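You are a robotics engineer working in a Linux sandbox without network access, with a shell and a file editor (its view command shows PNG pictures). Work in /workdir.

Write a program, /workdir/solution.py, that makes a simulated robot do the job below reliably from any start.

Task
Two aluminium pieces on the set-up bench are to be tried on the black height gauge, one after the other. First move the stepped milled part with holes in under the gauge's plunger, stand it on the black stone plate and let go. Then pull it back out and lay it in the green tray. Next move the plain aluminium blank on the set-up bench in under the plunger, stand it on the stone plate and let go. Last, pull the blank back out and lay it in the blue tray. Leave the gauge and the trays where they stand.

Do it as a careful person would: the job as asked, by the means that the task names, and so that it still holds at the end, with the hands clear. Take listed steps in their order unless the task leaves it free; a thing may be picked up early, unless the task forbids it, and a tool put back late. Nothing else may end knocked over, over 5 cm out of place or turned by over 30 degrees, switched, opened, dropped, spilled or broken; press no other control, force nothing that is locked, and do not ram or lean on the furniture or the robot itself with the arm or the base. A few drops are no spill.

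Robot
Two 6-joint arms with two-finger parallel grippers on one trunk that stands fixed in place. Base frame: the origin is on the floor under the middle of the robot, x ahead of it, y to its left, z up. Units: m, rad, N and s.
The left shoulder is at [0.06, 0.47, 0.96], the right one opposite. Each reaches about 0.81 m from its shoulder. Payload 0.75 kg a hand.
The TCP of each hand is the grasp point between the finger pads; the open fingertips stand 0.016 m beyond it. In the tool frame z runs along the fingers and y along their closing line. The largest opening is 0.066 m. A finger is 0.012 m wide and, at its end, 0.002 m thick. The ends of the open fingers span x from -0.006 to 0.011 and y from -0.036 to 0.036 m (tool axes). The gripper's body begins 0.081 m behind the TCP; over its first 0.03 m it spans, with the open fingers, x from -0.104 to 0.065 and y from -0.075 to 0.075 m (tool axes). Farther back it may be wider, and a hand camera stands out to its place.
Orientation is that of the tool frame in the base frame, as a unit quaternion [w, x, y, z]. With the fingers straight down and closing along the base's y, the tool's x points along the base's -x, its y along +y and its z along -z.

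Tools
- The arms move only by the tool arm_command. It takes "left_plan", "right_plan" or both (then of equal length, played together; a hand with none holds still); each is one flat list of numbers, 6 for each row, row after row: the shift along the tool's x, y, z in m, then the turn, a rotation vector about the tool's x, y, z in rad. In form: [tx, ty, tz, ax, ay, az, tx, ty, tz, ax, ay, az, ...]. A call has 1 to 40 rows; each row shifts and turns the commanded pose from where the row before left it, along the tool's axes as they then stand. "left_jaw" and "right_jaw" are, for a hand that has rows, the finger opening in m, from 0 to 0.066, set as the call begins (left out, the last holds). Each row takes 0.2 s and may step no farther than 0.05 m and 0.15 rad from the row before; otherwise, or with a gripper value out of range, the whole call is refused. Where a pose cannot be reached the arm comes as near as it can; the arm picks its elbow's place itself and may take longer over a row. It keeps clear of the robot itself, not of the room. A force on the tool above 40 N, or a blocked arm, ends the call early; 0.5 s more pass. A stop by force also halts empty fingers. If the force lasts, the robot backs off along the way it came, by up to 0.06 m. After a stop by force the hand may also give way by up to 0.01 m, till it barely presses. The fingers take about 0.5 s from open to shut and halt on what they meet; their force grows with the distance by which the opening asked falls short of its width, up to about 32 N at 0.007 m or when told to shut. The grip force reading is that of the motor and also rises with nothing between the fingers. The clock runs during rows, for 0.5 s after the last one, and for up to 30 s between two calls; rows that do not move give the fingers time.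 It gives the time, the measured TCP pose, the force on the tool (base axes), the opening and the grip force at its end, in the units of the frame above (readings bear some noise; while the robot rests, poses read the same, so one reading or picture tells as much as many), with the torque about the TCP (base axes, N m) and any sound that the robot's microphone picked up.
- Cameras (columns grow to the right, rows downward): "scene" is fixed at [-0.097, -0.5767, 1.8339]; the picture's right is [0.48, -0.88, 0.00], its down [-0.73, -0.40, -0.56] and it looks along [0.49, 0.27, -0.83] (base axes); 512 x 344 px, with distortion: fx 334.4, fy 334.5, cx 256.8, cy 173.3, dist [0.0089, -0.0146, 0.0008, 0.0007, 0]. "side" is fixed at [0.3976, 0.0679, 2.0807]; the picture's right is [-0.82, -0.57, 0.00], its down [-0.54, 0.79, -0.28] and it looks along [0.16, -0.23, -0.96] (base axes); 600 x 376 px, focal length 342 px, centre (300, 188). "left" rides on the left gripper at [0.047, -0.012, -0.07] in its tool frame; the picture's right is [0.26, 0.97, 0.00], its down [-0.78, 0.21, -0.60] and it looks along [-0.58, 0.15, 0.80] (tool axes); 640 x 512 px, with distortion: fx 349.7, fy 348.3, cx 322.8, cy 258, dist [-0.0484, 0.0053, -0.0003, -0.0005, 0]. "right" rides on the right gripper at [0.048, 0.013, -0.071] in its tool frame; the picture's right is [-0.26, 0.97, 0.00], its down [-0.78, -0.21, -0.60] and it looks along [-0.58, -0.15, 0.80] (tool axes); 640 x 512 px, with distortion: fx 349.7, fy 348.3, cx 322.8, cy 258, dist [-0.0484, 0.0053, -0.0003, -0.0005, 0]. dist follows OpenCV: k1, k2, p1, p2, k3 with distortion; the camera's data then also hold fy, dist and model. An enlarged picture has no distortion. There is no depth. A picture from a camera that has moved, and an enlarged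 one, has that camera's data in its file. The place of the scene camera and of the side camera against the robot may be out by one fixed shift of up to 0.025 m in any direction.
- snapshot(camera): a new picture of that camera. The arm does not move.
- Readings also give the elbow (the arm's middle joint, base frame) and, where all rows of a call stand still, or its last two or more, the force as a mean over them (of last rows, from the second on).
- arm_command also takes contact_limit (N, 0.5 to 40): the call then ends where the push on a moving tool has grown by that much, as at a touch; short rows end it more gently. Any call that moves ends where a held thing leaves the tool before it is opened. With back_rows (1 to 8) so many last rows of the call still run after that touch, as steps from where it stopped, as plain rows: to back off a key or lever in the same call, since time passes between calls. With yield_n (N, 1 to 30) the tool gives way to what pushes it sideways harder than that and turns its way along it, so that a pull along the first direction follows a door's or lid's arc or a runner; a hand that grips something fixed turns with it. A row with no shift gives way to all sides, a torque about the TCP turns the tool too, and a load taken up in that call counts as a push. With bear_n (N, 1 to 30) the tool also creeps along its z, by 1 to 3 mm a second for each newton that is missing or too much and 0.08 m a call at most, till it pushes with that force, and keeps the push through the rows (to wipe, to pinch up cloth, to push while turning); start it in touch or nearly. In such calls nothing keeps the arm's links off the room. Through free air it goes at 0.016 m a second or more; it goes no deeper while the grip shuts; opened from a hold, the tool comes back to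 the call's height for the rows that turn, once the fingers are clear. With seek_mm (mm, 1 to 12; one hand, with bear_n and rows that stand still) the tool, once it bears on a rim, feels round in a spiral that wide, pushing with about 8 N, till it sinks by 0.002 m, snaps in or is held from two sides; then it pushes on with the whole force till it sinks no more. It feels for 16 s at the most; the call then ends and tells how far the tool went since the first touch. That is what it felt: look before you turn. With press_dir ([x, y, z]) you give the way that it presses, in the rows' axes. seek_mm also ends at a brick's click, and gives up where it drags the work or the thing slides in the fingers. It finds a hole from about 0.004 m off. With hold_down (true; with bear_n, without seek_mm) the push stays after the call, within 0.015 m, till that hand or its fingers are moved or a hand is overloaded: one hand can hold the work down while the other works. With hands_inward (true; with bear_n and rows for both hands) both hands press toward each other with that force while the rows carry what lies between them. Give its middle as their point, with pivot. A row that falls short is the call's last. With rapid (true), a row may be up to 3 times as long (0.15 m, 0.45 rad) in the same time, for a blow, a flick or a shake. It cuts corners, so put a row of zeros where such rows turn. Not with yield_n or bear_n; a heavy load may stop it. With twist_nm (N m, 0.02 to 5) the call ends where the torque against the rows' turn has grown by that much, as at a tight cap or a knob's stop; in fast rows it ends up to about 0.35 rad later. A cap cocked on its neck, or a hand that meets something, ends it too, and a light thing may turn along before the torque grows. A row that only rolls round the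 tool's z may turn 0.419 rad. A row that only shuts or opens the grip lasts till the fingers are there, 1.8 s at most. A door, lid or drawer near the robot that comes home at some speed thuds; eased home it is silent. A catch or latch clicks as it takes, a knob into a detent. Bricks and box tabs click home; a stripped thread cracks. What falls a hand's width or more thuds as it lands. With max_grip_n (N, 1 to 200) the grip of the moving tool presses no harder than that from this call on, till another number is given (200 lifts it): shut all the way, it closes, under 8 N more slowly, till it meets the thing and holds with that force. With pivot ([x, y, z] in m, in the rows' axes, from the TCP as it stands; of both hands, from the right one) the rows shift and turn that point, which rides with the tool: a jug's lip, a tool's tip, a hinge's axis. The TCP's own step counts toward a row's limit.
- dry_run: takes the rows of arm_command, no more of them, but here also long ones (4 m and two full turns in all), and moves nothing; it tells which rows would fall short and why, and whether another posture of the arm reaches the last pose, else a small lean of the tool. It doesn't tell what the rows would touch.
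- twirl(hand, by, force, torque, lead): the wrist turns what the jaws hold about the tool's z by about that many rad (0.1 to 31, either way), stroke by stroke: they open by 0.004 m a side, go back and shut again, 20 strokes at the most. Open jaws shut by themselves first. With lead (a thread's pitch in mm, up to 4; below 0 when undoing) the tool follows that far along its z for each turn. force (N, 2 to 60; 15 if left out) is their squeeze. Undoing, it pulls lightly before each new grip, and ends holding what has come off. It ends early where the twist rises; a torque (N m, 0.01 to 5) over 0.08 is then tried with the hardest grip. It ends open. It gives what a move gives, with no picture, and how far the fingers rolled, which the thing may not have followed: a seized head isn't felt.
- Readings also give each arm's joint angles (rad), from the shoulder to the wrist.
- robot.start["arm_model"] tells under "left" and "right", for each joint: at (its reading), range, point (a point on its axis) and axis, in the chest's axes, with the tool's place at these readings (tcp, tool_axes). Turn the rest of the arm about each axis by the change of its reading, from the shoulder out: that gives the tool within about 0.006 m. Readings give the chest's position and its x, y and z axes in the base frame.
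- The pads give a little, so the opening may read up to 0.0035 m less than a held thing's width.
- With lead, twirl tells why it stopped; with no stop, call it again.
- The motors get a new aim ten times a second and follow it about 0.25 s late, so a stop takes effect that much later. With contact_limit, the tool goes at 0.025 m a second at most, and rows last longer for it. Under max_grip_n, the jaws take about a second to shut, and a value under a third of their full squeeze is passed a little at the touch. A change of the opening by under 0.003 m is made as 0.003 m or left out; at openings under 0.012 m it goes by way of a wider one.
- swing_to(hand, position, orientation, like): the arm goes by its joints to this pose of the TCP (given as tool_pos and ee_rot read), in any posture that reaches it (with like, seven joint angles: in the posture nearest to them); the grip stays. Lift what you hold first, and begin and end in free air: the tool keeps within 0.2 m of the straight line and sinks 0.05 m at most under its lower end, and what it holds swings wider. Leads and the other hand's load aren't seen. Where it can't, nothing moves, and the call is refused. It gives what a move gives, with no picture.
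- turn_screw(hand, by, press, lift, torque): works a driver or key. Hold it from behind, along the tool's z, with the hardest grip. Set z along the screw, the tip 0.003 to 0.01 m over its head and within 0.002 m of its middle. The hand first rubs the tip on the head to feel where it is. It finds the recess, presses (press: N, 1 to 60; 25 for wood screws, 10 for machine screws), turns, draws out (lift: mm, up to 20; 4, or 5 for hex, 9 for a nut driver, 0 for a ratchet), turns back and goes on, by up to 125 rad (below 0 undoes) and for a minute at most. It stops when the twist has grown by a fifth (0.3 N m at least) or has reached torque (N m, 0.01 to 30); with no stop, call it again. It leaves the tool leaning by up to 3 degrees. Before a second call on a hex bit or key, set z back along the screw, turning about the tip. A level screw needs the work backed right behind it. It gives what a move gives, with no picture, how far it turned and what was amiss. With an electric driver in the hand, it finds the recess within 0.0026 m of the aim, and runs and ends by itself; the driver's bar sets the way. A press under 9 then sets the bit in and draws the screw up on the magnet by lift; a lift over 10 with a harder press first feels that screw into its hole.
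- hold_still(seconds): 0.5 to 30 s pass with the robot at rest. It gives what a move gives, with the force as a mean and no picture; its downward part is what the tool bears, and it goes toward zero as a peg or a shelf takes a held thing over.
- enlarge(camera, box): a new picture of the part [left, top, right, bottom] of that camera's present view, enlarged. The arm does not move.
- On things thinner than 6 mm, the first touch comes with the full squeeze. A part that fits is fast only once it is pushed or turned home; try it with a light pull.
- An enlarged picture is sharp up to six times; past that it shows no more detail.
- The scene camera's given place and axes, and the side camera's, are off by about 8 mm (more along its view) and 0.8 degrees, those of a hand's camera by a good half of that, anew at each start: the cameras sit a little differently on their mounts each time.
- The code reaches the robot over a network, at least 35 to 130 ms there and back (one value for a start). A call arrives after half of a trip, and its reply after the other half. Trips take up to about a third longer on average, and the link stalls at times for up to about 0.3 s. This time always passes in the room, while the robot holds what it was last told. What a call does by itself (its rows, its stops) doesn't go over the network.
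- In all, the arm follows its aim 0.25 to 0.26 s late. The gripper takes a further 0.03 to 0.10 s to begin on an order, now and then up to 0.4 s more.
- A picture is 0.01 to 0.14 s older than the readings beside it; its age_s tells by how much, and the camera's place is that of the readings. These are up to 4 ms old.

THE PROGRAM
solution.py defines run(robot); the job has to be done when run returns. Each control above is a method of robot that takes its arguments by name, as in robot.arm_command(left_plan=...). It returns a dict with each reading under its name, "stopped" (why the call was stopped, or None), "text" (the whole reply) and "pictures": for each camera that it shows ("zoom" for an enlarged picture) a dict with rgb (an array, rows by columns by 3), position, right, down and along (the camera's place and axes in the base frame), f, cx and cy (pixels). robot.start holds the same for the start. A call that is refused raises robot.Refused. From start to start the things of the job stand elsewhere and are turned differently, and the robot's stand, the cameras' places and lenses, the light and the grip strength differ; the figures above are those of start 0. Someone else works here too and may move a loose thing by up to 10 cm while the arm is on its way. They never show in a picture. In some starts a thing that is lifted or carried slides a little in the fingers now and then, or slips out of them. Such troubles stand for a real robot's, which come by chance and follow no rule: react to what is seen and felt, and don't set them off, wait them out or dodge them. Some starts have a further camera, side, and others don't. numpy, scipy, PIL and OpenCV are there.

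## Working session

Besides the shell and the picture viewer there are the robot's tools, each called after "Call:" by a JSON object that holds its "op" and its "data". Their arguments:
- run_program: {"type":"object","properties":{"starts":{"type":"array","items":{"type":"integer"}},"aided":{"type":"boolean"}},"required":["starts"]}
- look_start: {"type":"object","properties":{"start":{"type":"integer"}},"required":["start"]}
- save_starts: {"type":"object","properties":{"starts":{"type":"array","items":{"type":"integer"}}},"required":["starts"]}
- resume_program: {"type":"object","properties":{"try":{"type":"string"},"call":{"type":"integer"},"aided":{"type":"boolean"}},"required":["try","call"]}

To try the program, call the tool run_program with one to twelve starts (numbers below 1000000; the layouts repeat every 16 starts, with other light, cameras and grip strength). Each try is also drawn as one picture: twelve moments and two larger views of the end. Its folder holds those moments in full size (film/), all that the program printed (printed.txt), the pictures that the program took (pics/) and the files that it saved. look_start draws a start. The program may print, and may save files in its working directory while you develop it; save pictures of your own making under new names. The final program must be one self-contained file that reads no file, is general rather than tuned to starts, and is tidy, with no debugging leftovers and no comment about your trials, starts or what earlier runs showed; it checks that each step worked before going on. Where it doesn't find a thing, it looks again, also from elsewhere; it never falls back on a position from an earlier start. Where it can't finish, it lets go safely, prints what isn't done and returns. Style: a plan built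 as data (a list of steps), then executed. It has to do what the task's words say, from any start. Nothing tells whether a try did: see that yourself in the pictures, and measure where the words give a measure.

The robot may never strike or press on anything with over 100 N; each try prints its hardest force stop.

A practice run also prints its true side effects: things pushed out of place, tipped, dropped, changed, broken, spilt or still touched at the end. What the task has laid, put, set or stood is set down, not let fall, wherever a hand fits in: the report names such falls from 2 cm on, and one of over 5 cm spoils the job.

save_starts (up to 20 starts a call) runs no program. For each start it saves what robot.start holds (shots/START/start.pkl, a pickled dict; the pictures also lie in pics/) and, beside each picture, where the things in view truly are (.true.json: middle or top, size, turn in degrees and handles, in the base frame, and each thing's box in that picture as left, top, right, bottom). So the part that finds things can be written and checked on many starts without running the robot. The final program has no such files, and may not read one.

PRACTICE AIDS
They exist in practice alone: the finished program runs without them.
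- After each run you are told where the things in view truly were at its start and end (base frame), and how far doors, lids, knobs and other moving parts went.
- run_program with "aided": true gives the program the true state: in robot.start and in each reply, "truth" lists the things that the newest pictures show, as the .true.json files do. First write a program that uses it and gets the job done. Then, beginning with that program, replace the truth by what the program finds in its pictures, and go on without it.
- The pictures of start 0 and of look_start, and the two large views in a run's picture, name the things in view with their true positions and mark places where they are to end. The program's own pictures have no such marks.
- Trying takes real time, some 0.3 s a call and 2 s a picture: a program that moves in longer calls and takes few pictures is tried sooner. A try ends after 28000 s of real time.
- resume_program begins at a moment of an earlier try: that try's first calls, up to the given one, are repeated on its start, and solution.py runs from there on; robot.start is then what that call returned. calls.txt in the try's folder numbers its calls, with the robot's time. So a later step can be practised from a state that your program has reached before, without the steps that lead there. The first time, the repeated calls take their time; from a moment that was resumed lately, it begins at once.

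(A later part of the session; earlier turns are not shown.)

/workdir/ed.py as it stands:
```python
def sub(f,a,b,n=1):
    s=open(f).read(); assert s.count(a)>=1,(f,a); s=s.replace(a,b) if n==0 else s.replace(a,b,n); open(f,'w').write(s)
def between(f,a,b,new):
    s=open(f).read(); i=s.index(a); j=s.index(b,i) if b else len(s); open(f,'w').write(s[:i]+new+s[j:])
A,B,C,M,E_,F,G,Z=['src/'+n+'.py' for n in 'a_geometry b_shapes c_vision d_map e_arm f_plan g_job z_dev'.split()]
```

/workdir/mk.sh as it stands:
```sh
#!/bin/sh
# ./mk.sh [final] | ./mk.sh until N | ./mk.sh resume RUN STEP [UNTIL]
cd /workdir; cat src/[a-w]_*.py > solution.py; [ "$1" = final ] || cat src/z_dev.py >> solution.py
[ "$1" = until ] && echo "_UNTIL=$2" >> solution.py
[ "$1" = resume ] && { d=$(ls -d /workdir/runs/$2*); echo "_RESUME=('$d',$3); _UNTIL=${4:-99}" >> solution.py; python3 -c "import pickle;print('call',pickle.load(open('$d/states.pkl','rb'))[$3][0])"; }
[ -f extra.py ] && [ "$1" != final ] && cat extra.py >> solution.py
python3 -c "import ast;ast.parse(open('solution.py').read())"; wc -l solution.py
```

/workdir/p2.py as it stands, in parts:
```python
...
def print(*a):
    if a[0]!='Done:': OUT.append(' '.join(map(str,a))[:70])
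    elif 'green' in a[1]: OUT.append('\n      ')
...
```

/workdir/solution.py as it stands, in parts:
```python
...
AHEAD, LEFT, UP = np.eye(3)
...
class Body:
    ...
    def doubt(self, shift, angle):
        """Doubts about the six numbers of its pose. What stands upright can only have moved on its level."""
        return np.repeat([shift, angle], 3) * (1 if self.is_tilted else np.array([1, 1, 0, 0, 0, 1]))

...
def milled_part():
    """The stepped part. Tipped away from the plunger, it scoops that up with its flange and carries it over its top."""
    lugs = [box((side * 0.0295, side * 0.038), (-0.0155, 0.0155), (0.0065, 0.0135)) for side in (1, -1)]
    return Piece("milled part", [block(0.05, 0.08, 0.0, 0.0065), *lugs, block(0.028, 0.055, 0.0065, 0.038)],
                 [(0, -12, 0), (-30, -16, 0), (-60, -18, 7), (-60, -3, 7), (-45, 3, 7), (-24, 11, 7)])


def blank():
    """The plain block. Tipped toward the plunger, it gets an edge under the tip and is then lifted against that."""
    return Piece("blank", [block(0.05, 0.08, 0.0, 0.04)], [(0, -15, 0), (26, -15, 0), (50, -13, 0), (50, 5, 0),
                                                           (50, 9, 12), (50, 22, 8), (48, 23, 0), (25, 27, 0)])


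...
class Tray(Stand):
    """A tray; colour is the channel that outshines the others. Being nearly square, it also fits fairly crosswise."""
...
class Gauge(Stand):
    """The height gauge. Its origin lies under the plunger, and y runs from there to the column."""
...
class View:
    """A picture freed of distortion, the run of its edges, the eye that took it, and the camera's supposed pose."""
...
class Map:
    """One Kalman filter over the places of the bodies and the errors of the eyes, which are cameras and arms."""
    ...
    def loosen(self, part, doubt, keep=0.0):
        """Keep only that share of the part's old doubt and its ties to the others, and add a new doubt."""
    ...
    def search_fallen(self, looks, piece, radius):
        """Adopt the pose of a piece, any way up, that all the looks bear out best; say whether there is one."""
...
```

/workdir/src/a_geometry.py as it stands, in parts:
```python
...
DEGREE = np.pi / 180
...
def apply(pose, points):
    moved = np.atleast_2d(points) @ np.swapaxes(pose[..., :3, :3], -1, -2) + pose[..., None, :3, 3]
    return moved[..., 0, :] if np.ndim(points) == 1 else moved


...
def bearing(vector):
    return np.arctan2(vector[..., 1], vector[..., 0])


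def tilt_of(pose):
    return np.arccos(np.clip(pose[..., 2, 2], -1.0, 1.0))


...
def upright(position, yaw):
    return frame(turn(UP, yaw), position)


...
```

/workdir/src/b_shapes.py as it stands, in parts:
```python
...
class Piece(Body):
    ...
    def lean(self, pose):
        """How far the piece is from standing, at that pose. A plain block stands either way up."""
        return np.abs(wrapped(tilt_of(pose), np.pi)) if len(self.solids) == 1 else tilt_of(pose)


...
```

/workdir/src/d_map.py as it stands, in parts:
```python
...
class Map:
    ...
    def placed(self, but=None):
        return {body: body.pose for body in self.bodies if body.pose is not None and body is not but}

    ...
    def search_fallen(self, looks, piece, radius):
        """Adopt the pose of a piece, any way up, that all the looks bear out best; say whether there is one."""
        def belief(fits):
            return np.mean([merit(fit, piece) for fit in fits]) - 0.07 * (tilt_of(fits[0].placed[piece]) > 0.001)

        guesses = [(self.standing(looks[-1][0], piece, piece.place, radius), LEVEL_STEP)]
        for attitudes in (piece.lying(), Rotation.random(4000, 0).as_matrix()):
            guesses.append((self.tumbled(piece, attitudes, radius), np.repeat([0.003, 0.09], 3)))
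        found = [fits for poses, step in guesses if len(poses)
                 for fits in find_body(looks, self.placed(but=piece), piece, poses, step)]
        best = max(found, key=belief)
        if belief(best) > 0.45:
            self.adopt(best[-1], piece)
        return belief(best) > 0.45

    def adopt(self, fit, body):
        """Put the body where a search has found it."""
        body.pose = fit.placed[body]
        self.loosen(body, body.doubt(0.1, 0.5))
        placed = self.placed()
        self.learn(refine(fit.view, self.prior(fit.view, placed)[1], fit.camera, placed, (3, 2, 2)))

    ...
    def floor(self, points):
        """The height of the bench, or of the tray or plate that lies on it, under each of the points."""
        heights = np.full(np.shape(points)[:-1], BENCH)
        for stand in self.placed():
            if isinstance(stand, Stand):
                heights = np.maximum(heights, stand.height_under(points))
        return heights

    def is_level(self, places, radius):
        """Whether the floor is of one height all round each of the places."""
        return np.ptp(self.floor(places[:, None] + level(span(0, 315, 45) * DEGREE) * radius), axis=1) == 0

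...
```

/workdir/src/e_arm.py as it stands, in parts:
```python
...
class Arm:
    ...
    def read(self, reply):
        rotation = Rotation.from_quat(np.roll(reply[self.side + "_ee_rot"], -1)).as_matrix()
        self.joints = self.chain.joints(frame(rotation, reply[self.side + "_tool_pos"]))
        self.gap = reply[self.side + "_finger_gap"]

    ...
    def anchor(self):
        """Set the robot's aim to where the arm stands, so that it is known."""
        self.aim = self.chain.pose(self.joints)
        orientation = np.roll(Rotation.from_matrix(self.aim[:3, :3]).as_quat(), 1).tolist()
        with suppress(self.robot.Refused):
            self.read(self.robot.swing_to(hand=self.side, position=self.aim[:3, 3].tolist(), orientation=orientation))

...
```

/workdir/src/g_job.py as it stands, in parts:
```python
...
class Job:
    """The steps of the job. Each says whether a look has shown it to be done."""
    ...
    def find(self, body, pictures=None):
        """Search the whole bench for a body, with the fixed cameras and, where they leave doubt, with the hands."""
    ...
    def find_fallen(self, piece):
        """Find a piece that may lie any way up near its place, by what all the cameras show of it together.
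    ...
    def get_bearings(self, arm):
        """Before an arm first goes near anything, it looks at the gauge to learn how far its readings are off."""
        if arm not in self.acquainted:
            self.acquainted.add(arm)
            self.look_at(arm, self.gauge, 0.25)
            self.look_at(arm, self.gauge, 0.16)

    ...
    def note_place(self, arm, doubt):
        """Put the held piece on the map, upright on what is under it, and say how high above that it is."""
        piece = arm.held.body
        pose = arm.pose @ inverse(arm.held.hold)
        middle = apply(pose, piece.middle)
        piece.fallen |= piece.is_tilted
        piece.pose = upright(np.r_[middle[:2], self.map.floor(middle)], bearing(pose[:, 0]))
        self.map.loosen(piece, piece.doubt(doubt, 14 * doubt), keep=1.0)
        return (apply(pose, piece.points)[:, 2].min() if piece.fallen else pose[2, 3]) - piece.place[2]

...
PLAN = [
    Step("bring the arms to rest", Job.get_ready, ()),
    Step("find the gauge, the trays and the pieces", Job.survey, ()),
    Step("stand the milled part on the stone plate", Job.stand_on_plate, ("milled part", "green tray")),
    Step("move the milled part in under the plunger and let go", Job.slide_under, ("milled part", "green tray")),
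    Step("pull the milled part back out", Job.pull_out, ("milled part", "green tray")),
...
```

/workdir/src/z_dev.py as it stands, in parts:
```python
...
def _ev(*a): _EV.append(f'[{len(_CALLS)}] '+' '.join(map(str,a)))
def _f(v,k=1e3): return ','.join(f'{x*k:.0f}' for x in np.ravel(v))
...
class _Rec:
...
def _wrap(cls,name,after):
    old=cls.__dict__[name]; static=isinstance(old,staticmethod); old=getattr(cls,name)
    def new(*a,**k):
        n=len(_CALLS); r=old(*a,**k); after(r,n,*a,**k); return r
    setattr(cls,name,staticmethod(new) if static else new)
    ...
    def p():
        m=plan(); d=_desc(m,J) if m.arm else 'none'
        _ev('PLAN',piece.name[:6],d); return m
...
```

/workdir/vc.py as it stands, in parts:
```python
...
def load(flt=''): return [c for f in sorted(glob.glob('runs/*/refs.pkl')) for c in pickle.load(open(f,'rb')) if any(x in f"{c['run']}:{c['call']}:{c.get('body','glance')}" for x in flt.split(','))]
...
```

View /workdir/v/a.png

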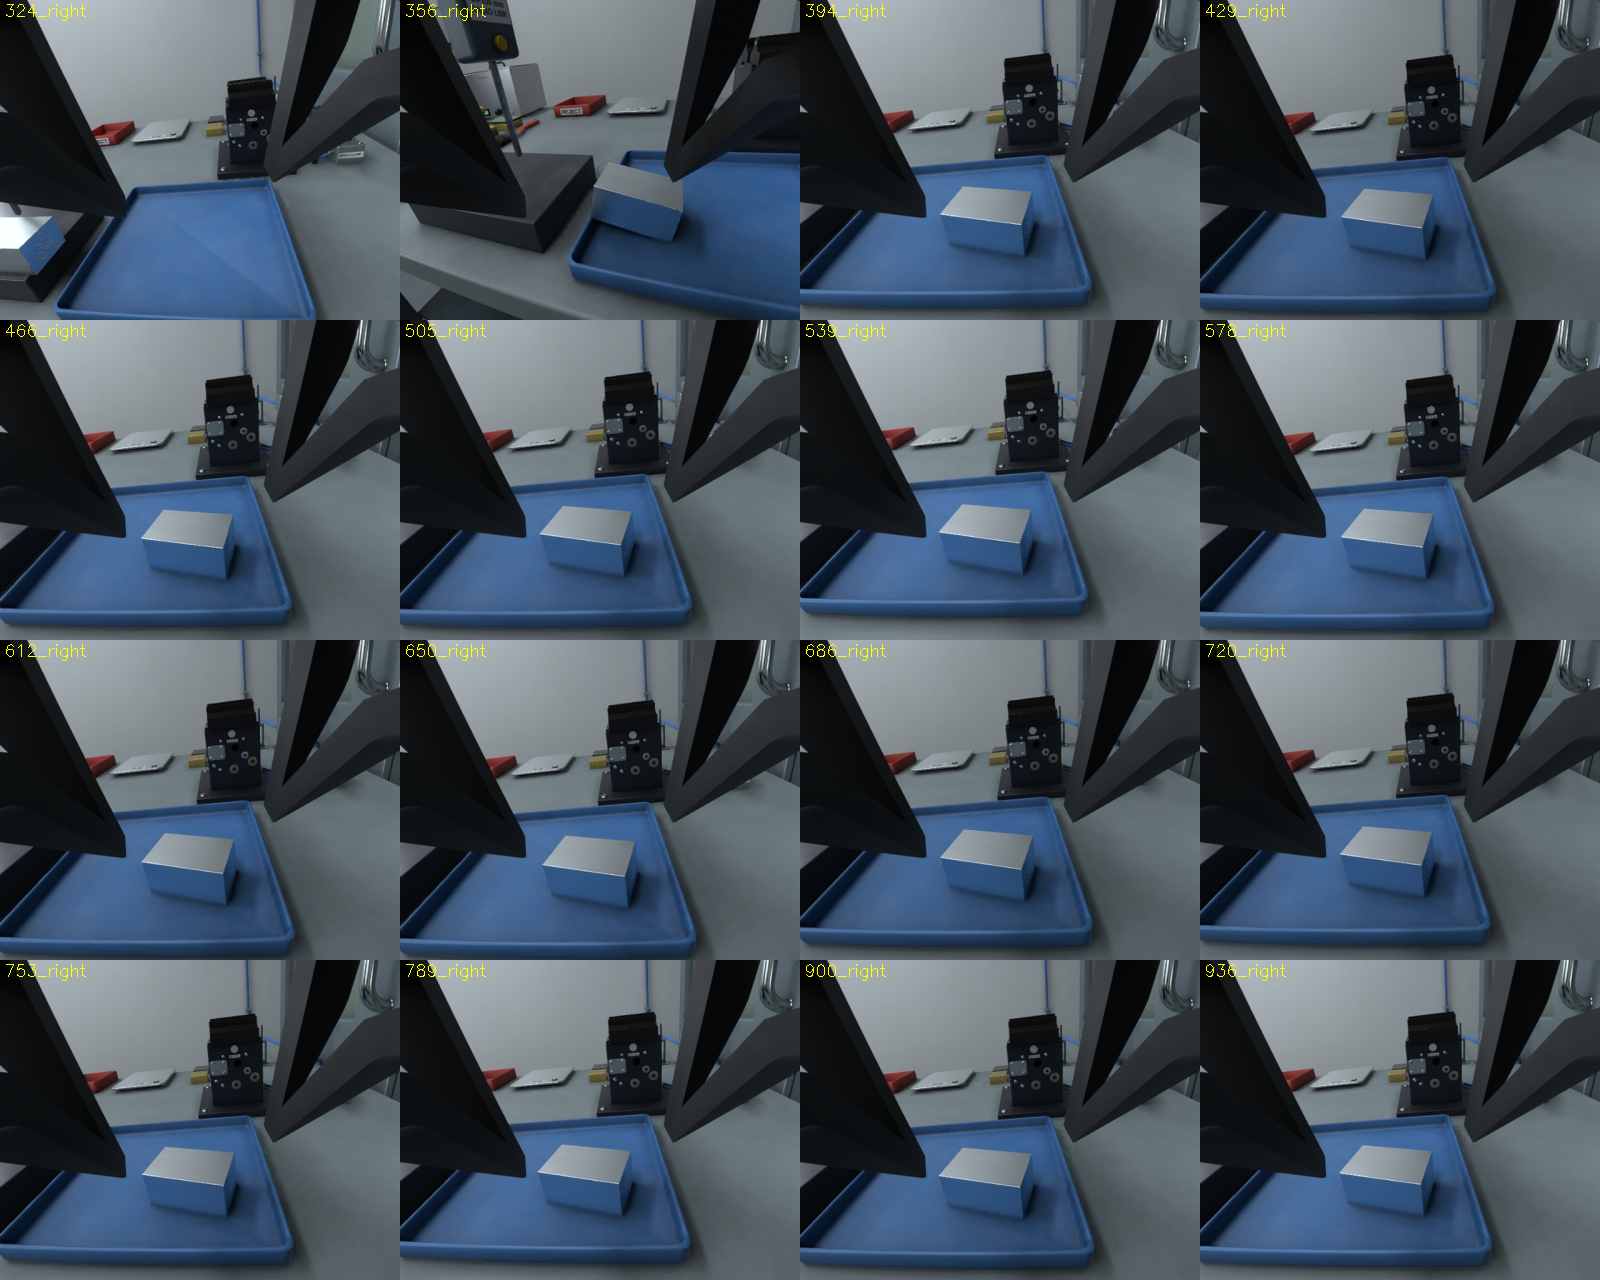

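```bash
cd /workdir && sed -n 120,250p src/c_vision.py; cat fresh.py
```

```text
                   & (enter * np.linalg.norm(way, axis=2) > margin[:, None])).any(1)
    return result


def shown_edges(view, camera, placed, body):
    """The bits of a body's edges that are in plain view: rows, world points, pixels, normals, lengths, depths."""
    pixel, normal, length, depth = (part[0] for part in view.draw(body.edges, (inverse(camera) @ placed[body])[None]))
    points = apply(placed[body], body.edges[:, :3])
    keep = (length > 0.5) & (look_up(view.free, pixel) > 0.9)
    keep[keep] = ~hidden(points[keep], camera[:3, 3], {**placed, **view.screens}, 1.5 * np.abs(body.edges[keep, 12]))
    return [part[keep] for part in (body.edges, points, pixel, normal, np.minimum(length, 20.0), depth)]


def support(view, camera, placed, body):
    """How many pixels of a body's edges should show, and how well the picture bears them out, from 0 to 1.

    A tray's colour has to end at its edges. A piece is marked down for a side that is missing, and for being mostly
    out of sight.
    """
    edges, _, pixel, normal, length, _ = shown_edges(view, camera, placed, body)
    if len(edges) == 0:
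        return 0.0, 0.0
    miss, clear = view.nearest_edges(pixel, normal, 2)
    found = np.minimum(clear / 0.4, 1.0) * np.exp(-(miss / 2.0) ** 2)
    if body.colour is not None:
        beside = [edges[:, :3] * (1.05, 1.05, 0.0) + UP * height for height in (0.0, TRAY_RIM)]
        probes = apply(placed[body], np.array([edges[:, :3] * (0.94, 0.94, 1.0), *beside]))
        inside, low, high = view.tint(probes, body.colour, camera)
        found *= inside - np.minimum(low, high) > 0.25 * np.median(inside)
    if not isinstance(body, Piece):
        return length.sum(), found @ length / max(length.sum(), 250.0)
    found = (found + np.clip(view.agreement(view.grain, pixel, normal) / 0.8, -1.0, 1.0)) / 2
    whole = np.minimum(view.draw(body.edges, (inverse(camera) @ placed[body])[None])[2], 20.0).sum()
    sides = [(edges[:, 3 + axis] != 0) & (edges[:, 1 - axis] * sign > 0) for axis in (0, 1) for sign in (1, -1)]
    corners = [(edges[:, 5] != 0) & (edges[:, :2] * (x, y) > 0).all(1) for x in (1, -1) for y in (1, -1)]
    sides, corners = ([part for part in parts if length[part].sum() > 20] for parts in (sides, corners))
    shares = [np.average(found[part], weights=length[part]) for part in sides + corners * (len(sides) < 3)]
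    weakest = min(shares) if len(shares) > 2 else 0.0
    in_sight = min(1.0, length.sum() / whole / 0.55)
    return length.sum(), (0.75 * np.average(found, weights=length) + 0.25 * weakest) * in_sight


Fit = namedtuple("Fit", "view camera placed change spread quality overall strain")


def refine(view, prior, camera, placed, reaches=(6, 5, 4, 3, 2, 2)):
    """Draw the camera and the bodies onto the picture's edges, sought within so many pixels, round by round.

    prior is the covariance of six numbers by which the camera may be off the view's pose, and six for each body.
    """
    firmness, first = inverse(prior), placed
    change = np.r_[difference(camera, view.pose), np.zeros(6 * len(placed))]
    for reach in reaches:
        matrix, vector = firmness.copy(), -firmness @ change
        for i, body in enumerate(placed):
            _, points, pixel, normal, length, depth = shown_edges(view, camera, placed, body)
            if len(points) == 0:
                continue
            miss, clear = view.nearest_edges(pixel, normal, reach)
            slant = -((pixel - view.centre) * normal).sum(1)
            pull = np.c_[normal * view.focal, slant] / depth[:, None] @ camera[:3, :3].T
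            slopes = np.c_[-pull, -np.cross(points - camera[:3, 3], pull),
                           pull, np.cross(points - placed[body][:3, 3], pull)]
            weight = clear * length / 25 / (1 + (miss / (0.5 * reach)) ** 2) / (0.4 * reach) ** 2
            rows = np.r_[:6, 6 + 6 * i:12 + 6 * i]
            matrix[np.ix_(rows, rows)] += slopes.T @ (slopes * weight[:, None])
            vector[rows] += slopes.T @ (miss * weight)
        change = change + np.linalg.solve(matrix, vector)
        camera = nudged(view.pose, change[:6])
        placed = {body: nudged(first[body], part) for body, part in zip(first, change[6:].reshape(-1, 6))}
    lengths, shares = np.array([support(view, camera, placed, body) for body in placed]).reshape(-1, 2).T
    return Fit(view, camera, placed, change, inverse(matrix), dict(zip(placed, shares)),
               shares @ lengths / max(lengths.sum(), 100.0), 0.004 * change @ firmness @ change)


def distinct(view, edges, poses, scores, count):
    """Indices of the best poses, leaving out those that look like a better one."""
    order = np.argsort(-scores)[:400]
    pixel = view.draw(edges[::len(edges) // 20 + 1], poses[order])[0]
    chosen = []
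    for i in range(len(order)):
        if len(chosen) < count and all(np.abs(pixel[i] - pixel[k]).mean() > 5 for k in chosen):
            chosen.append(i)
    return order[chosen]


def homed(scores, start, changes):
    """The pose near start that does best by scores(poses, blur), in two rounds of the changes."""
    for share, blur in ((1.0, 3.0), (0.4, 2.0)):
        near = nudged(start, changes * share)
        start = near[np.argmax(scores(near, blur))]
    return start


def find_camera(view, prior, placed):
    """The best fit of the camera to the placed bodies, sought all over its doubt against the first of them."""
    def scores(cameras, blur):
        return view.rough_scores(edges, inverse(cameras), blur)

    fits = [refine(view, prior, view.pose, placed, (*wide, 4, 3, 2, 2)) for wide in ((), (10, 8, 6, 5))]
    rows = [np.zeros((0, 13))]
    for body, pose in placed.items():
        edges, points = shown_edges(view, view.pose, placed, body)[:2]
        rows.append(np.c_[points, edges[:, 3:6] @ pose[:3, :3].T, np.zeros((len(edges), 6)), edges[:, 12]])
    edges = np.vstack(rows)
    if len(edges) >= 15:
        relative = np.eye(6, len(prior))
        relative[:3, 6:9] = -np.eye(3)
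        changes = np.random.default_rng(0).multivariate_normal(np.zeros(6), relative @ prior @ relative.T, 30000)
        cameras = nudged(view.pose, changes)
        for start in cameras[distinct(view, edges, inverse(cameras), scores(cameras, 4.0), 6)]:
            fits.append(refine(view, prior, homed(scores, start, changes[:1500] * 0.4), placed))
    return max(fits, key=lambda fit: fit.overall - fit.strain)


def find_body(looks, placed, body, poses, doubt):
    """Likely places of one more body, within that doubt of one of the poses; for each, a fit to each of the looks.

    A look is a view, the prior for it and the placed bodies, and the pose of its camera.
    """
    def scores(guesses, blur):
        return sum(view.rough_scores(body.edges, inverse(camera) @ guesses, blur, len(looks) > 1)
                   for view, _, camera in looks)

    spread = np.diag((8 * doubt + 1e-5) ** 2)
    changes = np.random.default_rng(0).normal(size=(150 * np.count_nonzero(doubt), 6)) * doubt
    best = distinct(looks[-1][0], body.edges, inverse(looks[-1][2]) @ poses, scores(poses, 2.5), 10)
    return [[refine(view, block_diag(prior, spread), camera, {**placed, body: start}) for view, prior, camera in looks]
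            for start in (homed(scores, start, changes) for start in poses[best])]
_ji0=Job.__init__
def _ji(s,rec):
    now=rec.start; rec.start=_pk.load(open('/workdir/shots/%d/start.pkl'%_FRESH,'rb')); _ji0(s,rec)
    for a in s.arms: a.read(now); a.anchor()
Job.__init__=_ji
```

Call:
{"op": "save_starts", "data": {"starts": [173]}}

```text
shots/173: start.pkl, pics/000_scene.true.json, pics/000_right.true.json, pics/000_left.true.json, pics/000_side.true.json
```

```bash
cd /workdir && python3 - <<'E'
from ed import *
sub(M,'''        """Adopt the pose of a piece, any way up, that all the looks bear out best; say whether there is one."""
''','''        """Adopt the pose of a piece, any way up, that all the looks bear out best; say whether there is one.

        A piece that all but stands is taken to stand, since even a tray's rim would tilt it more.
        """
''')
sub(M,'''        if belief(best) > 0.45:
            self.adopt(best[-1], piece)
''','''        pose = best[-1].placed[piece]
        stood = self.stood(piece, pose)
        if piece.lean(pose) < 8 * DEGREE and abs((apply(pose, piece.middle) - apply(stood, piece.middle))[2]) < 0.012:
            pose = stood
        if belief(best) > 0.45:
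            self.adopt(best[-1]._replace(placed={piece: pose}), piece)
''')
sub(M,'''    def is_level(self''','''    def stood(self, piece, pose):
        """The pose of a piece that is stood upright on what is under its middle at the given pose."""
        middle = apply(pose, piece.middle)
        return upright(np.r_[middle[:2], self.floor(middle)], bearing(pose[:, 0]))

    def is_level(self''')
sub(G,'''        middle = apply(pose, piece.middle)
        piece.fallen |= piece.is_tilted
        piece.pose = upright(np.r_[middle[:2], self.map.floor(middle)], bearing(pose[:, 0]))
''','''        piece.fallen |= piece.is_tilted
        piece.pose = self.map.stood(piece, pose)
''')
E
cat > extra.py <<'E'
_ji0=Job.__init__
def _ji(s,rec):
    now=rec.start; rec.start=_pk.load(open('/workdir/shots/%d/start.pkl'%_FRESH,'rb')); _ji0(s,rec)
    for a in s.arms: a.read(now); a.anchor()
Job.__init__=_ji
_FRESH=173
def _survey(J):
    P={}
    for t in list(J.things.values()): J.find(t,P)
    for a in J.arms: J.get_bearings(a)
    b=J.things['blank']
    for i in range(3):
        b.fallen=True; J.find_fallen(b)
    return True
_wrap(Map,'stood',lambda r,n,M,p,pose:_ev('  raw tilt %.1f'%(tilt_of(pose)/DEGREE),'middle',_f(apply(pose,p.middle)),'stood',_f(apply(r,p.middle))))
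PLAN[:]=[PLAN[0],PLAN[1]._replace(action=_survey),PLAN[9],PLAN[10]]
E
./mk.sh
```

```text
2295 solution.py
```

Call:
{"op": "resume_program", "data": {"try": "053_start173", "call": 398, "aided": true}}

```text
start 173: the program ran to its end; ended at 1510 s after 113 calls; force stops 0; side effects: none; picture: runs/055_start173/film.png
truly, at the start (base frame, m): milled part middle [0.61, -0.313, 0.873], turned 180.0 degrees; gauge plate top [0.62, -0.038, 0.89], turned -90.0 degrees; green parts tray top [0.613, 0.316, 0.854], turned 163.0 degrees; aluminium blank middle [0.662, -0.474, 0.87], turned 167.0 degrees; blue blank tray top [0.64, -0.263, 0.854], turned -90.0 degrees; gauge plunger middle [0.62, -0.038, 1.081], slid to -0.0 (shut 0.0, open 0.07); height gauge middle [0.62, -0.003, 0.995], turned -90.0 degrees
truly, at the end (base frame, m): milled part middle [0.614, 0.319, 0.873], turned -168.0 degrees; gauge plate top [0.619, -0.038, 0.89], turned -90.0 degrees; green parts tray top [0.613, 0.316, 0.854], turned 163.0 degrees; aluminium blank middle [0.642, -0.262, 0.874], turned 149.0 degrees; blue blank tray top [0.643, -0.262, 0.854], turned -90.0 degrees; green parts tray middle [0.613, 0.316, 0.861], turned 163.0 degrees; blue blank tray middle [0.643, -0.262, 0.861], turned -90.0 degrees
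truly, parts that move: gauge plunger slides from 0 (shut) to 70 (open) mm: -0 at the start, -0 to 34.4 on the way, -0 at the end; bench vise right jaw slides from 0 (shut) to 6 (open) mm: 0 at the start, 0 to 0 on the way, 0 at the end; bench vise lever turns from -35 (shut) to 35 (open) degrees: 35 at the start, 35 to 35 on the way, 35 at the end; bench vise left jaw slides from 0 (shut) to 6 (open) mm: 0 at the start, 0 to 0 on the way, 0 at the end; gauge data button slides from 0 (shut) to 2 (open) mm: -0 at the start, -0 to -0 on the way, -0 at the end; parts scale tare button slides from 0 (shut) to 2 (open) mm: -0 at the start, -0 to -0 on the way, -0 at the end
```

```bash
cd /workdir && cat runs/055_start173/ev.txt | cut -c1-200 | head -60
```

```text
[8] Done: bring the arms to rest
[10] found blue tray q0.93 scene  
[20] found gauge q0.82 side est 0,0;-1 
[30] found green tray q0.89 side est 0,358;-18 
[34] found milled part q0.70 side est -1,361;-78 true -5,357;-78 z0.854 tilt0
[35] found blank q0.90 scene est -21,-268;75 true -17,-269;76 z0.854 tilt0
[37]   see r gauge q0.81 jump -6,-9,0   
[39]   see r gauge q0.80 jump -0,-0,-0   
[42]   see l gauge q0.80 jump 3,-4,2   
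[44]   see l gauge q0.80 jump 0,-2,1   
[48]   see r blue t q0.96 jump 3,-2,1   
[60]   raw tilt 0.0 middle 599,-312,874 stood 599,-312,874
[60] FALLEN True 5 est -19,-270;76 true -17,-269;76 z0.854 tilt0
[62]   see r blue t q0.97 jump -0,-1,1   
[74]   raw tilt 0.0 middle 599,-312,874 stood 599,-312,874
[74] FALLEN True 5 est -19,-270;76 true -17,-269;76 z0.854 tilt0
[76]   see r blue t q0.97 jump -0,-1,1   
[88]   raw tilt 0.0 middle 600,-311,874 stood 600,-311,874
[88] FALLEN True 5 est -19,-271;76 true -17,-269;76 z0.854 tilt0
[88] Done: find the gauge, the trays and the pieces
[90]   see r blue t q0.97 jump 0,-0,1   
[90] PLAN blank Cr P0 c0 d57/57 h0 b0 bl(-0,-0;60)
[92]   see r blank q0.83 jump -0,-0,-1 est -19,-271;76 true -17,-269;76 z0.854 tilt0 
[92] PLAN blank Cr P0 c0 d57/57 h0 b0 bl(-0,-0;60)
[94]     settle r 0 err -0,-0,-4 bend 1.04 pitch 1.18 F 4,-1,7
[95]   see r blank q0.99 jump -0,1,0 est -17,-271;76 true -17,-269;76 z0.854 tilt0 
[96]     settle r 0 err -0,-1,-1 bend 1.03 pitch 1.16 F 2,0,4
[97]     settle r 0 err -0,-0,-0 bend 1.04 pitch 1.10 F -0,-1,4
[98]    jaw r 50 26.9
[99]     settle r 0 err 1,-2,-0 bend 1.00 pitch 1.14 F -4,0,-13
[101]   glance none true 23,-223;59 z0.875 tilt0 est 22,-225,25
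[103]     settle r 1 err -0,-0,-1 bend 0.90 pitch 0.96 F -1,1,-0
[103]   raw tilt 0.1 middle 640,-267,879 stood 640,-267,874
[106]    jaw r 66 0.0
[110]   see r blank q0.84 jump -2,-0,0 est 22,-226;60 true 23,-224;59 z0.854 tilt0 
[112]   see r blue t q0.97 jump 1,-0,1   
[112] Done: lay the blank in the blue tray
[113] Done: take the hands clear
```

```bash
cd /workdir && rm -f extra.py; ls runs/*/falls.pkl | head -40; head -40 f7.py
```

```text
runs/032_start53/falls.pkl
runs/033_start50/falls.pkl
runs/034_start61/falls.pkl
runs/034_start63/falls.pkl
runs/035_start71/falls.pkl
runs/035_start72/falls.pkl
runs/035_start74/falls.pkl
runs/035_start78/falls.pkl
runs/037_start72/falls.pkl
runs/037_start84/falls.pkl
runs/042_start117/falls.pkl
runs/042_start118/falls.pkl
runs/042_start120/falls.pkl
runs/043_start24/falls.pkl
runs/044_start17/falls.pkl
runs/044_start40/falls.pkl
runs/044_start55/falls.pkl
runs/045_start151/falls.pkl
runs/045_start152/falls.pkl
runs/045_start153/falls.pkl
runs/046_start32/falls.pkl
runs/047_start55/falls.pkl
runs/047_start86/falls.pkl
runs/050_start160/falls.pkl
runs/051_start160/falls.pkl
runs/052_start160/falls.pkl
runs/055_start173/falls.pkl
from f1 import *
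def tq(d,m):
    q=d['q']; r=(d['ch'].pose(q)[:3,3]-d['ch'].shoulder)@level(q[0]); return 5.5*np.sin(q[1])+(11.3+9.8*m)*r
for r in sorted(glob.glob('runs/01[236]*')):
    try: D=trace(r)
    except Exception as e: continue
    st,calls=pickle.load(open(r+'/calls.pkl','rb'))
    out=[]
    for s in('right','left'):
        E=[d for d in D if d['s']==s]; g=max(c[2].get(s+'_gripper_force',0) for c in calls)
        T={'none':[], 'mil':[], 'bla':[]}
        for a,b in zip(E,E[1:]):
            k='none' if b['gap']>.06 else 'bla' if .047<b['gap']<.0525 else 'mil' if b['gap']>.026 else None
            m={'none':0,'mil':.21,'bla':.43}.get(k)
            if not k or b['stop']: continue
            P=b['ch'].pose(b['q']); F=b['F'][2]
            if b['dq'][1]<-.012: T[k].append((tq(a,m),F,(b['qc']-b['q'])[1]*1e3))
        out.append(s[0]+' grip %.0f '%g+' '.join('%s %.1f(F%.0f e%.0f)'%((k,)+max(v)) for k,v in T.items() if v))
    print(r[5:],' | '.join(out))
```

```bash
cd /workdir && ./mk.sh final && grep -l "falls.pkl" *.py | head; cat > g1.py <<'E'
# replay saved fallen-piece searches: raw best fit, adopted pose, truth
import sys,pickle,numpy as np
from solution import *
import solution as S
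class Eye:
    def slopes(s): return np.eye(6)
    def adjust(s,c): pass
raw=[]
_st=Map.stood
def st(M,p,pose): raw.append(pose); return _st(M,p,pose)
Map.stood=st
for run in sys.argv[1:]:
  for F in pickle.load(open(f'runs/{run}/falls.pkl','rb')):
    bodies=[Tray("blue tray",2),Gauge(),Tray("green tray",1),milled_part(),blank()]; M=Map(bodies)
    for b in bodies:
        b.pose=F['placed'].get(b.name)
        if b.pose is not None: M.loosen(b,b.doubt(.002,.01))
    piece=[b for b in bodies if b.name==F['name']][0]; looks=[]
    for d,name,pr,cam in F['looks']:
        v=View.__new__(View); v.__dict__.update(d); v.eye=Eye(); v.screens={}; M.loosen(v.eye,np.repeat([.01,.02],3)); looks.append((v,pr,cam))
    ok=M.search_fallen(looks,piece,.1); t=F['t']
    print(run,F['call'],piece.name,ok,'raw tilt %.1f z %.0f'%(tilt_of(raw[-1])/DEGREE,apply(raw[-1],piece.middle)[2]*1e3),'-> tilt %.1f'%(tilt_of(piece.pose)/DEGREE),'true tilt',t and t.get('tilt'),'off',None if not t else ((apply(piece.pose,UP*piece.height/2)-F['centre'])*1e3).round(),flush=True)
E
(timeout 560 python3 g1.py 051_start160 045_start151 045_start152 2>&1 | head -20) & (timeout 560 python3 g1.py 045_start153 042_start117 042_start120 044_start17 044_start40 2>&1 | head -20); wait
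```

```text
2166 solution.py
vk.py
051_start160 61 blank True raw tilt 90.3 z 875 -> tilt 90.3 true tilt 90 off [ 1. -1. -0.]
051_start160 106 blank True raw tilt 179.6 z 871 -> tilt 0.0 true tilt 0 off [ 0. -4.  4.]
051_start160 144 blank True raw tilt 1.1 z 871 -> tilt 0.0 true tilt 0 off [ 1. -6.  4.]
051_start160 182 blank True raw tilt 0.0 z 874 -> tilt 0.0 true tilt 0 off [ 5. -4.  4.]
045_start151 320 blank True raw tilt 0.0 z 874 -> tilt 0.0 true tilt None off None
045_start152 188 blank True raw tilt 0.0 z 870 -> tilt 0.0 true tilt None off None
045_start153 176 blank True raw tilt 0.0 z 870 -> tilt 0.0 true tilt None off None
042_start117 179 milled part True raw tilt 0.0 z 905 -> tilt 0.0 true tilt None off None
042_start117 208 milled part True raw tilt 0.0 z 905 -> tilt 0.0 true tilt None off None
042_start120 178 blank True raw tilt 0.0 z 870 -> tilt 0.0 true tilt None off None
044_start17 183 milled part True raw tilt 0.0 z 905 -> tilt 0.0 true tilt 0 off [-3.  1.  0.]
044_start40 60 milled part True raw tilt 0.0 z 869 -> tilt 0.0 true tilt 0 off [-1. -2.  0.]
044_start40 88 milled part True raw tilt 25.5 z 886 -> tilt 25.0 true tilt 25 off [ 1. -2. -2.]
044_start40 118 milled part True raw tilt 0.0 z 869 -> tilt 0.0 true tilt 0 off [-1.  0.  0.]
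044_start40 145 milled part True raw tilt 0.0 z 869 -> tilt 0.0 true tilt 0 off [-1. -2.  0.]
```

```bash
cd /workdir && cat > extra.py <<'E'
_wrap(Map,'stood',lambda r,n,M,p,pose:_ev('  raw tilt %.1f'%(tilt_of(pose)/DEGREE),'middle',_f(apply(pose,p.middle)),'stood',_f(apply(r,p.middle))))
E
./mk.sh
```

```text
2280 solution.py
```

Call:
{"op": "run_program", "data": {"starts": [173,160], "aided": true}}

```text
start 173: the program ran to its end; ended at 999 s after 337 calls; force stops 0; side effects: none; picture: runs/056_start173/film.png
truly, at the start (base frame, m): milled part middle [0.61, -0.313, 0.873], turned 180.0 degrees; gauge plate top [0.62, -0.038, 0.89], turned -90.0 degrees; green parts tray top [0.613, 0.316, 0.854], turned 163.0 degrees; aluminium blank middle [0.662, -0.474, 0.87], turned 167.0 degrees; blue blank tray top [0.64, -0.263, 0.854], turned -90.0 degrees; gauge plunger middle [0.62, -0.038, 1.081], slid to -0.0 (shut 0.0, open 0.07); height gauge middle [0.62, -0.003, 0.995], turned -90.0 degrees
truly, at the end (base frame, m): milled part middle [0.615, 0.318, 0.873], turned -167.0 degrees; gauge plate top [0.621, -0.039, 0.89], turned -90.0 degrees; green parts tray top [0.613, 0.316, 0.854], turned 163.0 degrees; aluminium blank middle [0.645, -0.265, 0.874], turned 167.0 degrees; blue blank tray top [0.64, -0.263, 0.854], turned -90.0 degrees; green parts tray middle [0.613, 0.316, 0.861], turned 163.0 degrees; blue blank tray middle [0.64, -0.263, 0.861], turned -90.0 degrees
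truly, parts that move: gauge plunger slides from 0 (shut) to 70 (open) mm: -0 at the start, -0 to 23.8 on the way, -0 at the end; gauge data button slides from 0 (shut) to 2 (open) mm: -0 at the start, -0 to -0 on the way, -0 at the end; bench vise right jaw slides from 0 (shut) to 6 (open) mm: 0 at the start, 0 to 0 on the way, 0 at the end; bench vise lever turns from -35 (shut) to 35 (open) degrees: 35 at the start, 35 to 35 on the way, 35 at the end; bench vise left jaw slides from 0 (shut) to 6 (open) mm: 0 at the start, 0 to 0 on the way, 0 at the end
Setback: the right arm was held up: stopped in row 10 (right hand): the held thing left the tool; the commanded pose is now the measured one
Setback: the left arm was held up: stopped in row 20 (left hand): the held thing left the tool; the commanded pose is now the measured one

start 160: the program ran to its end; ended at 674 s after 247 calls; force stops 0; side effects: none; picture: runs/056_start160/film.png
truly, at the start (base frame, m): milled part middle [0.622, -0.45, 0.873], turned -180.0 degrees; gauge plate top [0.632, -0.175, 0.89], turned -90.0 degrees; green parts tray top [0.647, 0.144, 0.854], turned -177.0 degrees; aluminium blank middle [0.635, -0.707, 0.87], turned 8.0 degrees; blue blank tray top [0.652, -0.4, 0.854], turned -90.0 degrees; gauge plunger middle [0.632, -0.175, 1.081], slid to -0.0 (shut 0.0, open 0.07); blue blank tray middle [0.652, -0.4, 0.861], turned -90.0 degrees
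truly, at the end (base frame, m): milled part middle [0.601, 0.098, 0.873], turned 123.0 degrees; gauge plate top [0.632, -0.175, 0.89], turned -90.0 degrees; green parts tray top [0.647, 0.144, 0.854], turned -177.0 degrees; aluminium blank middle [0.654, -0.402, 0.874], turned 59.0 degrees; blue blank tray top [0.652, -0.4, 0.854], turned -90.0 degrees; blue blank tray middle [0.652, -0.4, 0.861], turned -90.0 degrees; gauge plunger middle [0.632, -0.175, 1.081], slid to -0.0 (shut 0.0, open 0.07)
truly, parts that move: gauge plunger slides from 0 (shut) to 70 (open) mm: -0 at the start, -0 to 32.4 on the way, -0 at the end; gauge data button slides from 0 (shut) to 2 (open) mm: -0 at the start, -0 to -0 on the way, -0 at the end; bench vise right jaw slides from 0 (shut) to 6 (open) mm: 0 at the start, 0 to 0 on the way, 0 at the end; bench vise left jaw slides from 0 (shut) to 6 (open) mm: 0 at the start, 0 to 0 on the way, 0 at the end; bench vise lever turns from -35 (shut) to 35 (open) degrees: 35 at the start, 35 to 35 on the way, 35 at the end; parts scale tare button slides from 0 (shut) to 2 (open) mm: -0 at the start, -0 to -0 on the way, -0 at the end
```

```bash
cd /workdir && grep -n -B3 -A8 "Setback\|FALLEN" runs/056_start173/ev.txt | grep -v settle | cut -c1-170 | head -70
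```

```text
17-[45]    jaw r 28 26.7
19-[47] STOP stopped in row 10 (right hand): the held thing left the tool; the commanded pose is now the measured one {} [1.143]
20:[48] Setback: the right arm was held up: stopped in row 10 (right hand): the held thing left the tool; the commanded pose is now the measured one
21-[48]   raw tilt 0.1 middle 604,-273,890 stood 604,-273,869
22-[50]    jaw r 66 0.0
23-[54]   see r blue t q0.98 jump 2,-0,-1   
24-[59]   see l gauge q0.82 jump 4,1,2   
25-[61]   see l gauge q0.80 jump -0,-1,1   
26-[69]   raw tilt 0.0 middle 604,-293,869 stood 604,-293,869
27:[69] FALLEN True 5 est -16,-254;84 true -12,-252;85 z0.854 tilt0
28-[69] PLAN milled Cr P0 c2 d45/45 h0 b0 ga(-44,-34;67)
29-[71]   see r milled q0.71 jump -1,0,0 est -16,-254;84 true -12,-252;85 z0.854 tilt0 
30-[71] PLAN milled Cr P0 c2 d45/45 h0 b0 ga(-44,-34;67)
32-[74]   see r milled q0.79 jump -1,1,1 est -16,-253;84 true -12,-252;85 z0.854 tilt0 
35-[79]    jaw r 28 26.2
--
89-[166]    jaw l 54 27.3
91-[168] STOP stopped in row 20 (left hand): the held thing left the tool; the commanded pose is now the measured one {} [1.258]
92:[169] Setback: the left arm was held up: stopped in row 20 (left hand): the held thing left the tool; the commanded pose is now the measured one
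93-[169]   raw tilt 0.5 middle 552,31,928 stood 552,31,905
94-[171]    jaw l 66 0.0
95-[184]   raw tilt 0.0 middle 555,19,905 stood 555,19,905
96:[184] FALLEN True 5 est -65,58;63 true -64,58;65 z0.890 tilt0
97-[186]   see l green  q0.96 jump -1,-0,2   
98-[186] PLAN milled Cl P0 c1 d45/45 h90 b0 gr(0,-0;-77)
99-[188]   see l milled q0.73 jump 1,0,-0 est -65,58;63 true -64,58;65 z0.890 tilt0 
100-[188] PLAN milled Cl P0 c1 d45/45 h90 b0 gr(0,-0;-78)
102-[191]   see l milled q0.73 jump -0,2,-0 est -64,57;64 true -64,58;65 z0.890 tilt0 
```

```bash
cd /workdir && rm -f extra.py && ./mk.sh final && cat runs/053_start173/pics/394_right.json | head -40 | tr -d ' \n' | cut -c1-600; echo; cat runs/053_start173/pics/384_zoom.json | tr -d ' \n' | cut -c1-600; echo; python3 -c "
import pickle; s=pickle.load(open('shots/173/start.pkl','rb')); print({k:(v if k!='rgb' else v.shape) for k,v in s['pictures']['right'].items()})"; cat runs/053_start173/pics/000_right.json | tr -d ' \n' | cut -c1-600; sed -n 1,60p src/c_vision.py
```

```text
2166 solution.py
{"position":[0.4291,-0.3472,1.0237],"right":[-0.0405,0.9852,0.1665],"down":[0.4164,-0.1349,0.8991],"along":[0.9083,0.1058,-0.4047],"f":349.7,"cx":322.8,"cy":258.0,"fy":348.3,"dist":[-0.0484,0.0053,-0.0003,-0.0005,0],"model":"radial","age_s":0.043}

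{"position":[0.8716,-0.8066,1.8222],"right":[0.9078,0.4194,0.0],"down":[0.3148,-0.6815,-0.6607],"along":[-0.2771,0.5997,-0.7507],"f":1368.0,"cx":310.8,"cy":-129.9,"age_s":0.069}

{'position': array([ 0.222 , -0.7562,  1.1693]), 'right': array([0.2592, 0.9656, 0.0161]), 'down': array([ 0.7832, -0.22  ,  0.5815]), 'along': array([ 0.565 , -0.1381, -0.8134]), 'f': 349.7, 'cx': 322.8, 'cy': 258.0, 'fy': 348.3, 'dist': array([-0.0484,  0.0053, -0.0003, -0.0005,  0.    ]), 'model': 'radial', 'age_s': 0.036, 'rgb': (512, 640, 3)}
{"position":[0.222,-0.7562,1.1693],"right":[0.2592,0.9656,0.0161],"down":[0.7832,-0.22,0.5815],"along":[0.565,-0.1381,-0.8134],"f":349.7,"cx":322.8,"cy":258.0,"fy":348.3,"dist":[-0.0484,0.0053,-0.0003,-0.0005,0],"model":"radial","age_s":0.036}


# --------------------------------------------------------------------------
# Finding shapes in pictures by their edges
# --------------------------------------------------------------------------

def camera_pose(picture):
    axes = np.column_stack([picture["right"], picture["down"], picture["along"]])
    return frame(Rotation.from_matrix(axes).as_matrix(), picture["position"])


def look_up(image, pixels):
    table = np.ascontiguousarray(pixels, np.float32).reshape(-1, *pixels.shape[-2:])
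    return cv2.remap(image, table, None, cv2.INTER_LINEAR).reshape(pixels.shape[:-1] + image.shape[2:])


class View:
    """A picture freed of distortion, the run of its edges, the eye that took it, and the camera's supposed pose."""

    def __init__(self, picture, eye, pose, scale=1.0):
        self.eye, self.pose, self.screens = eye, pose, {}
        square = np.array([[picture["f"], 0, picture["cx"]], [0, picture["f"], picture["cy"]], [0, 0, 1]])
        lens = np.array([square[0], [0, picture.get("fy", picture["f"]), picture["cy"]], square[2]])
        rgb = cv2.undistort(picture["rgb"], lens, np.array(picture.get("dist", np.zeros(5))), None, square)
        rgb = cv2.resize(rgb.astype(np.float32), None, fx=scale, fy=scale, interpolation=cv2.INTER_AREA)
        self.focal = picture["f"] * scale
        self.centre = ((lens[:2, 2] + 0.5) * scale - 0.5).astype(np.float32)
        self.image = cv2.GaussianBlur(rgb, (0, 0), 0.9)
        self.free = np.zeros(rgb.shape[:2], np.float32)
        self.free[4:-4, 4:-4] = 1.0
        detail = self.image - cv2.GaussianBlur(self.image, (0, 0), 4.0) * 0.5
        dx, dy = (cv2.Sobel(detail, cv2.CV_32F, i, 1 - i, scale=0.125) for i in (1, 0))
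        xx, yy, xy = (cv2.GaussianBlur((a * b).mean(2), (0, 0), 1.2) for a, b in ((dx, dx), (dy, dy), (dx, dy)))
        self.noise = max(float(np.sqrt(np.percentile(xx + yy, 30))), 0.1)
        self.grain = np.dstack([xx - yy, 2 * xy]) / (xx + yy + (2.5 * self.noise) ** 2)[..., None]

    def pixels(self, points, camera=None):
        seen = apply(inverse(self.pose if camera is None else camera), points)
        return seen[..., :2] / np.maximum(seen[..., 2:], 0.005) * self.focal + self.centre

    def shows(self, points):
        return look_up(self.free, self.pixels(points)) > 0.9

    def tint(self, points, channel, camera=None):
        """How far that colour channel outshines the red one at the points, from -1 to 1."""
        rgb = look_up(self.image, self.pixels(points, camera))
        return (rgb[..., channel] - rgb[..., 0]) / (rgb[..., channel] + rgb[..., 0] + 5)

    def coloured(self, points, channel):
        """Where the picture has a strong colour of that channel at the points."""
        return (look_up(self.image, self.pixels(points)).argmax(-1) == channel) & (self.tint(points, channel) > 0.125)

    def cover(self, points, margin=3):
        """Leave the part of the picture behind these points out of account."""
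        hull = cv2.convexHull(self.pixels(points).astype(np.int32))
        cv2.fillConvexPoly(self.free, hull, 0.0)
        cv2.polylines(self.free, [hull], True, 0.0, 2 * margin)

    def draw(self, edges, poses):
        """Pixel, normal, length and depth of each bit of edge, for poses given in the camera's frame."""
```

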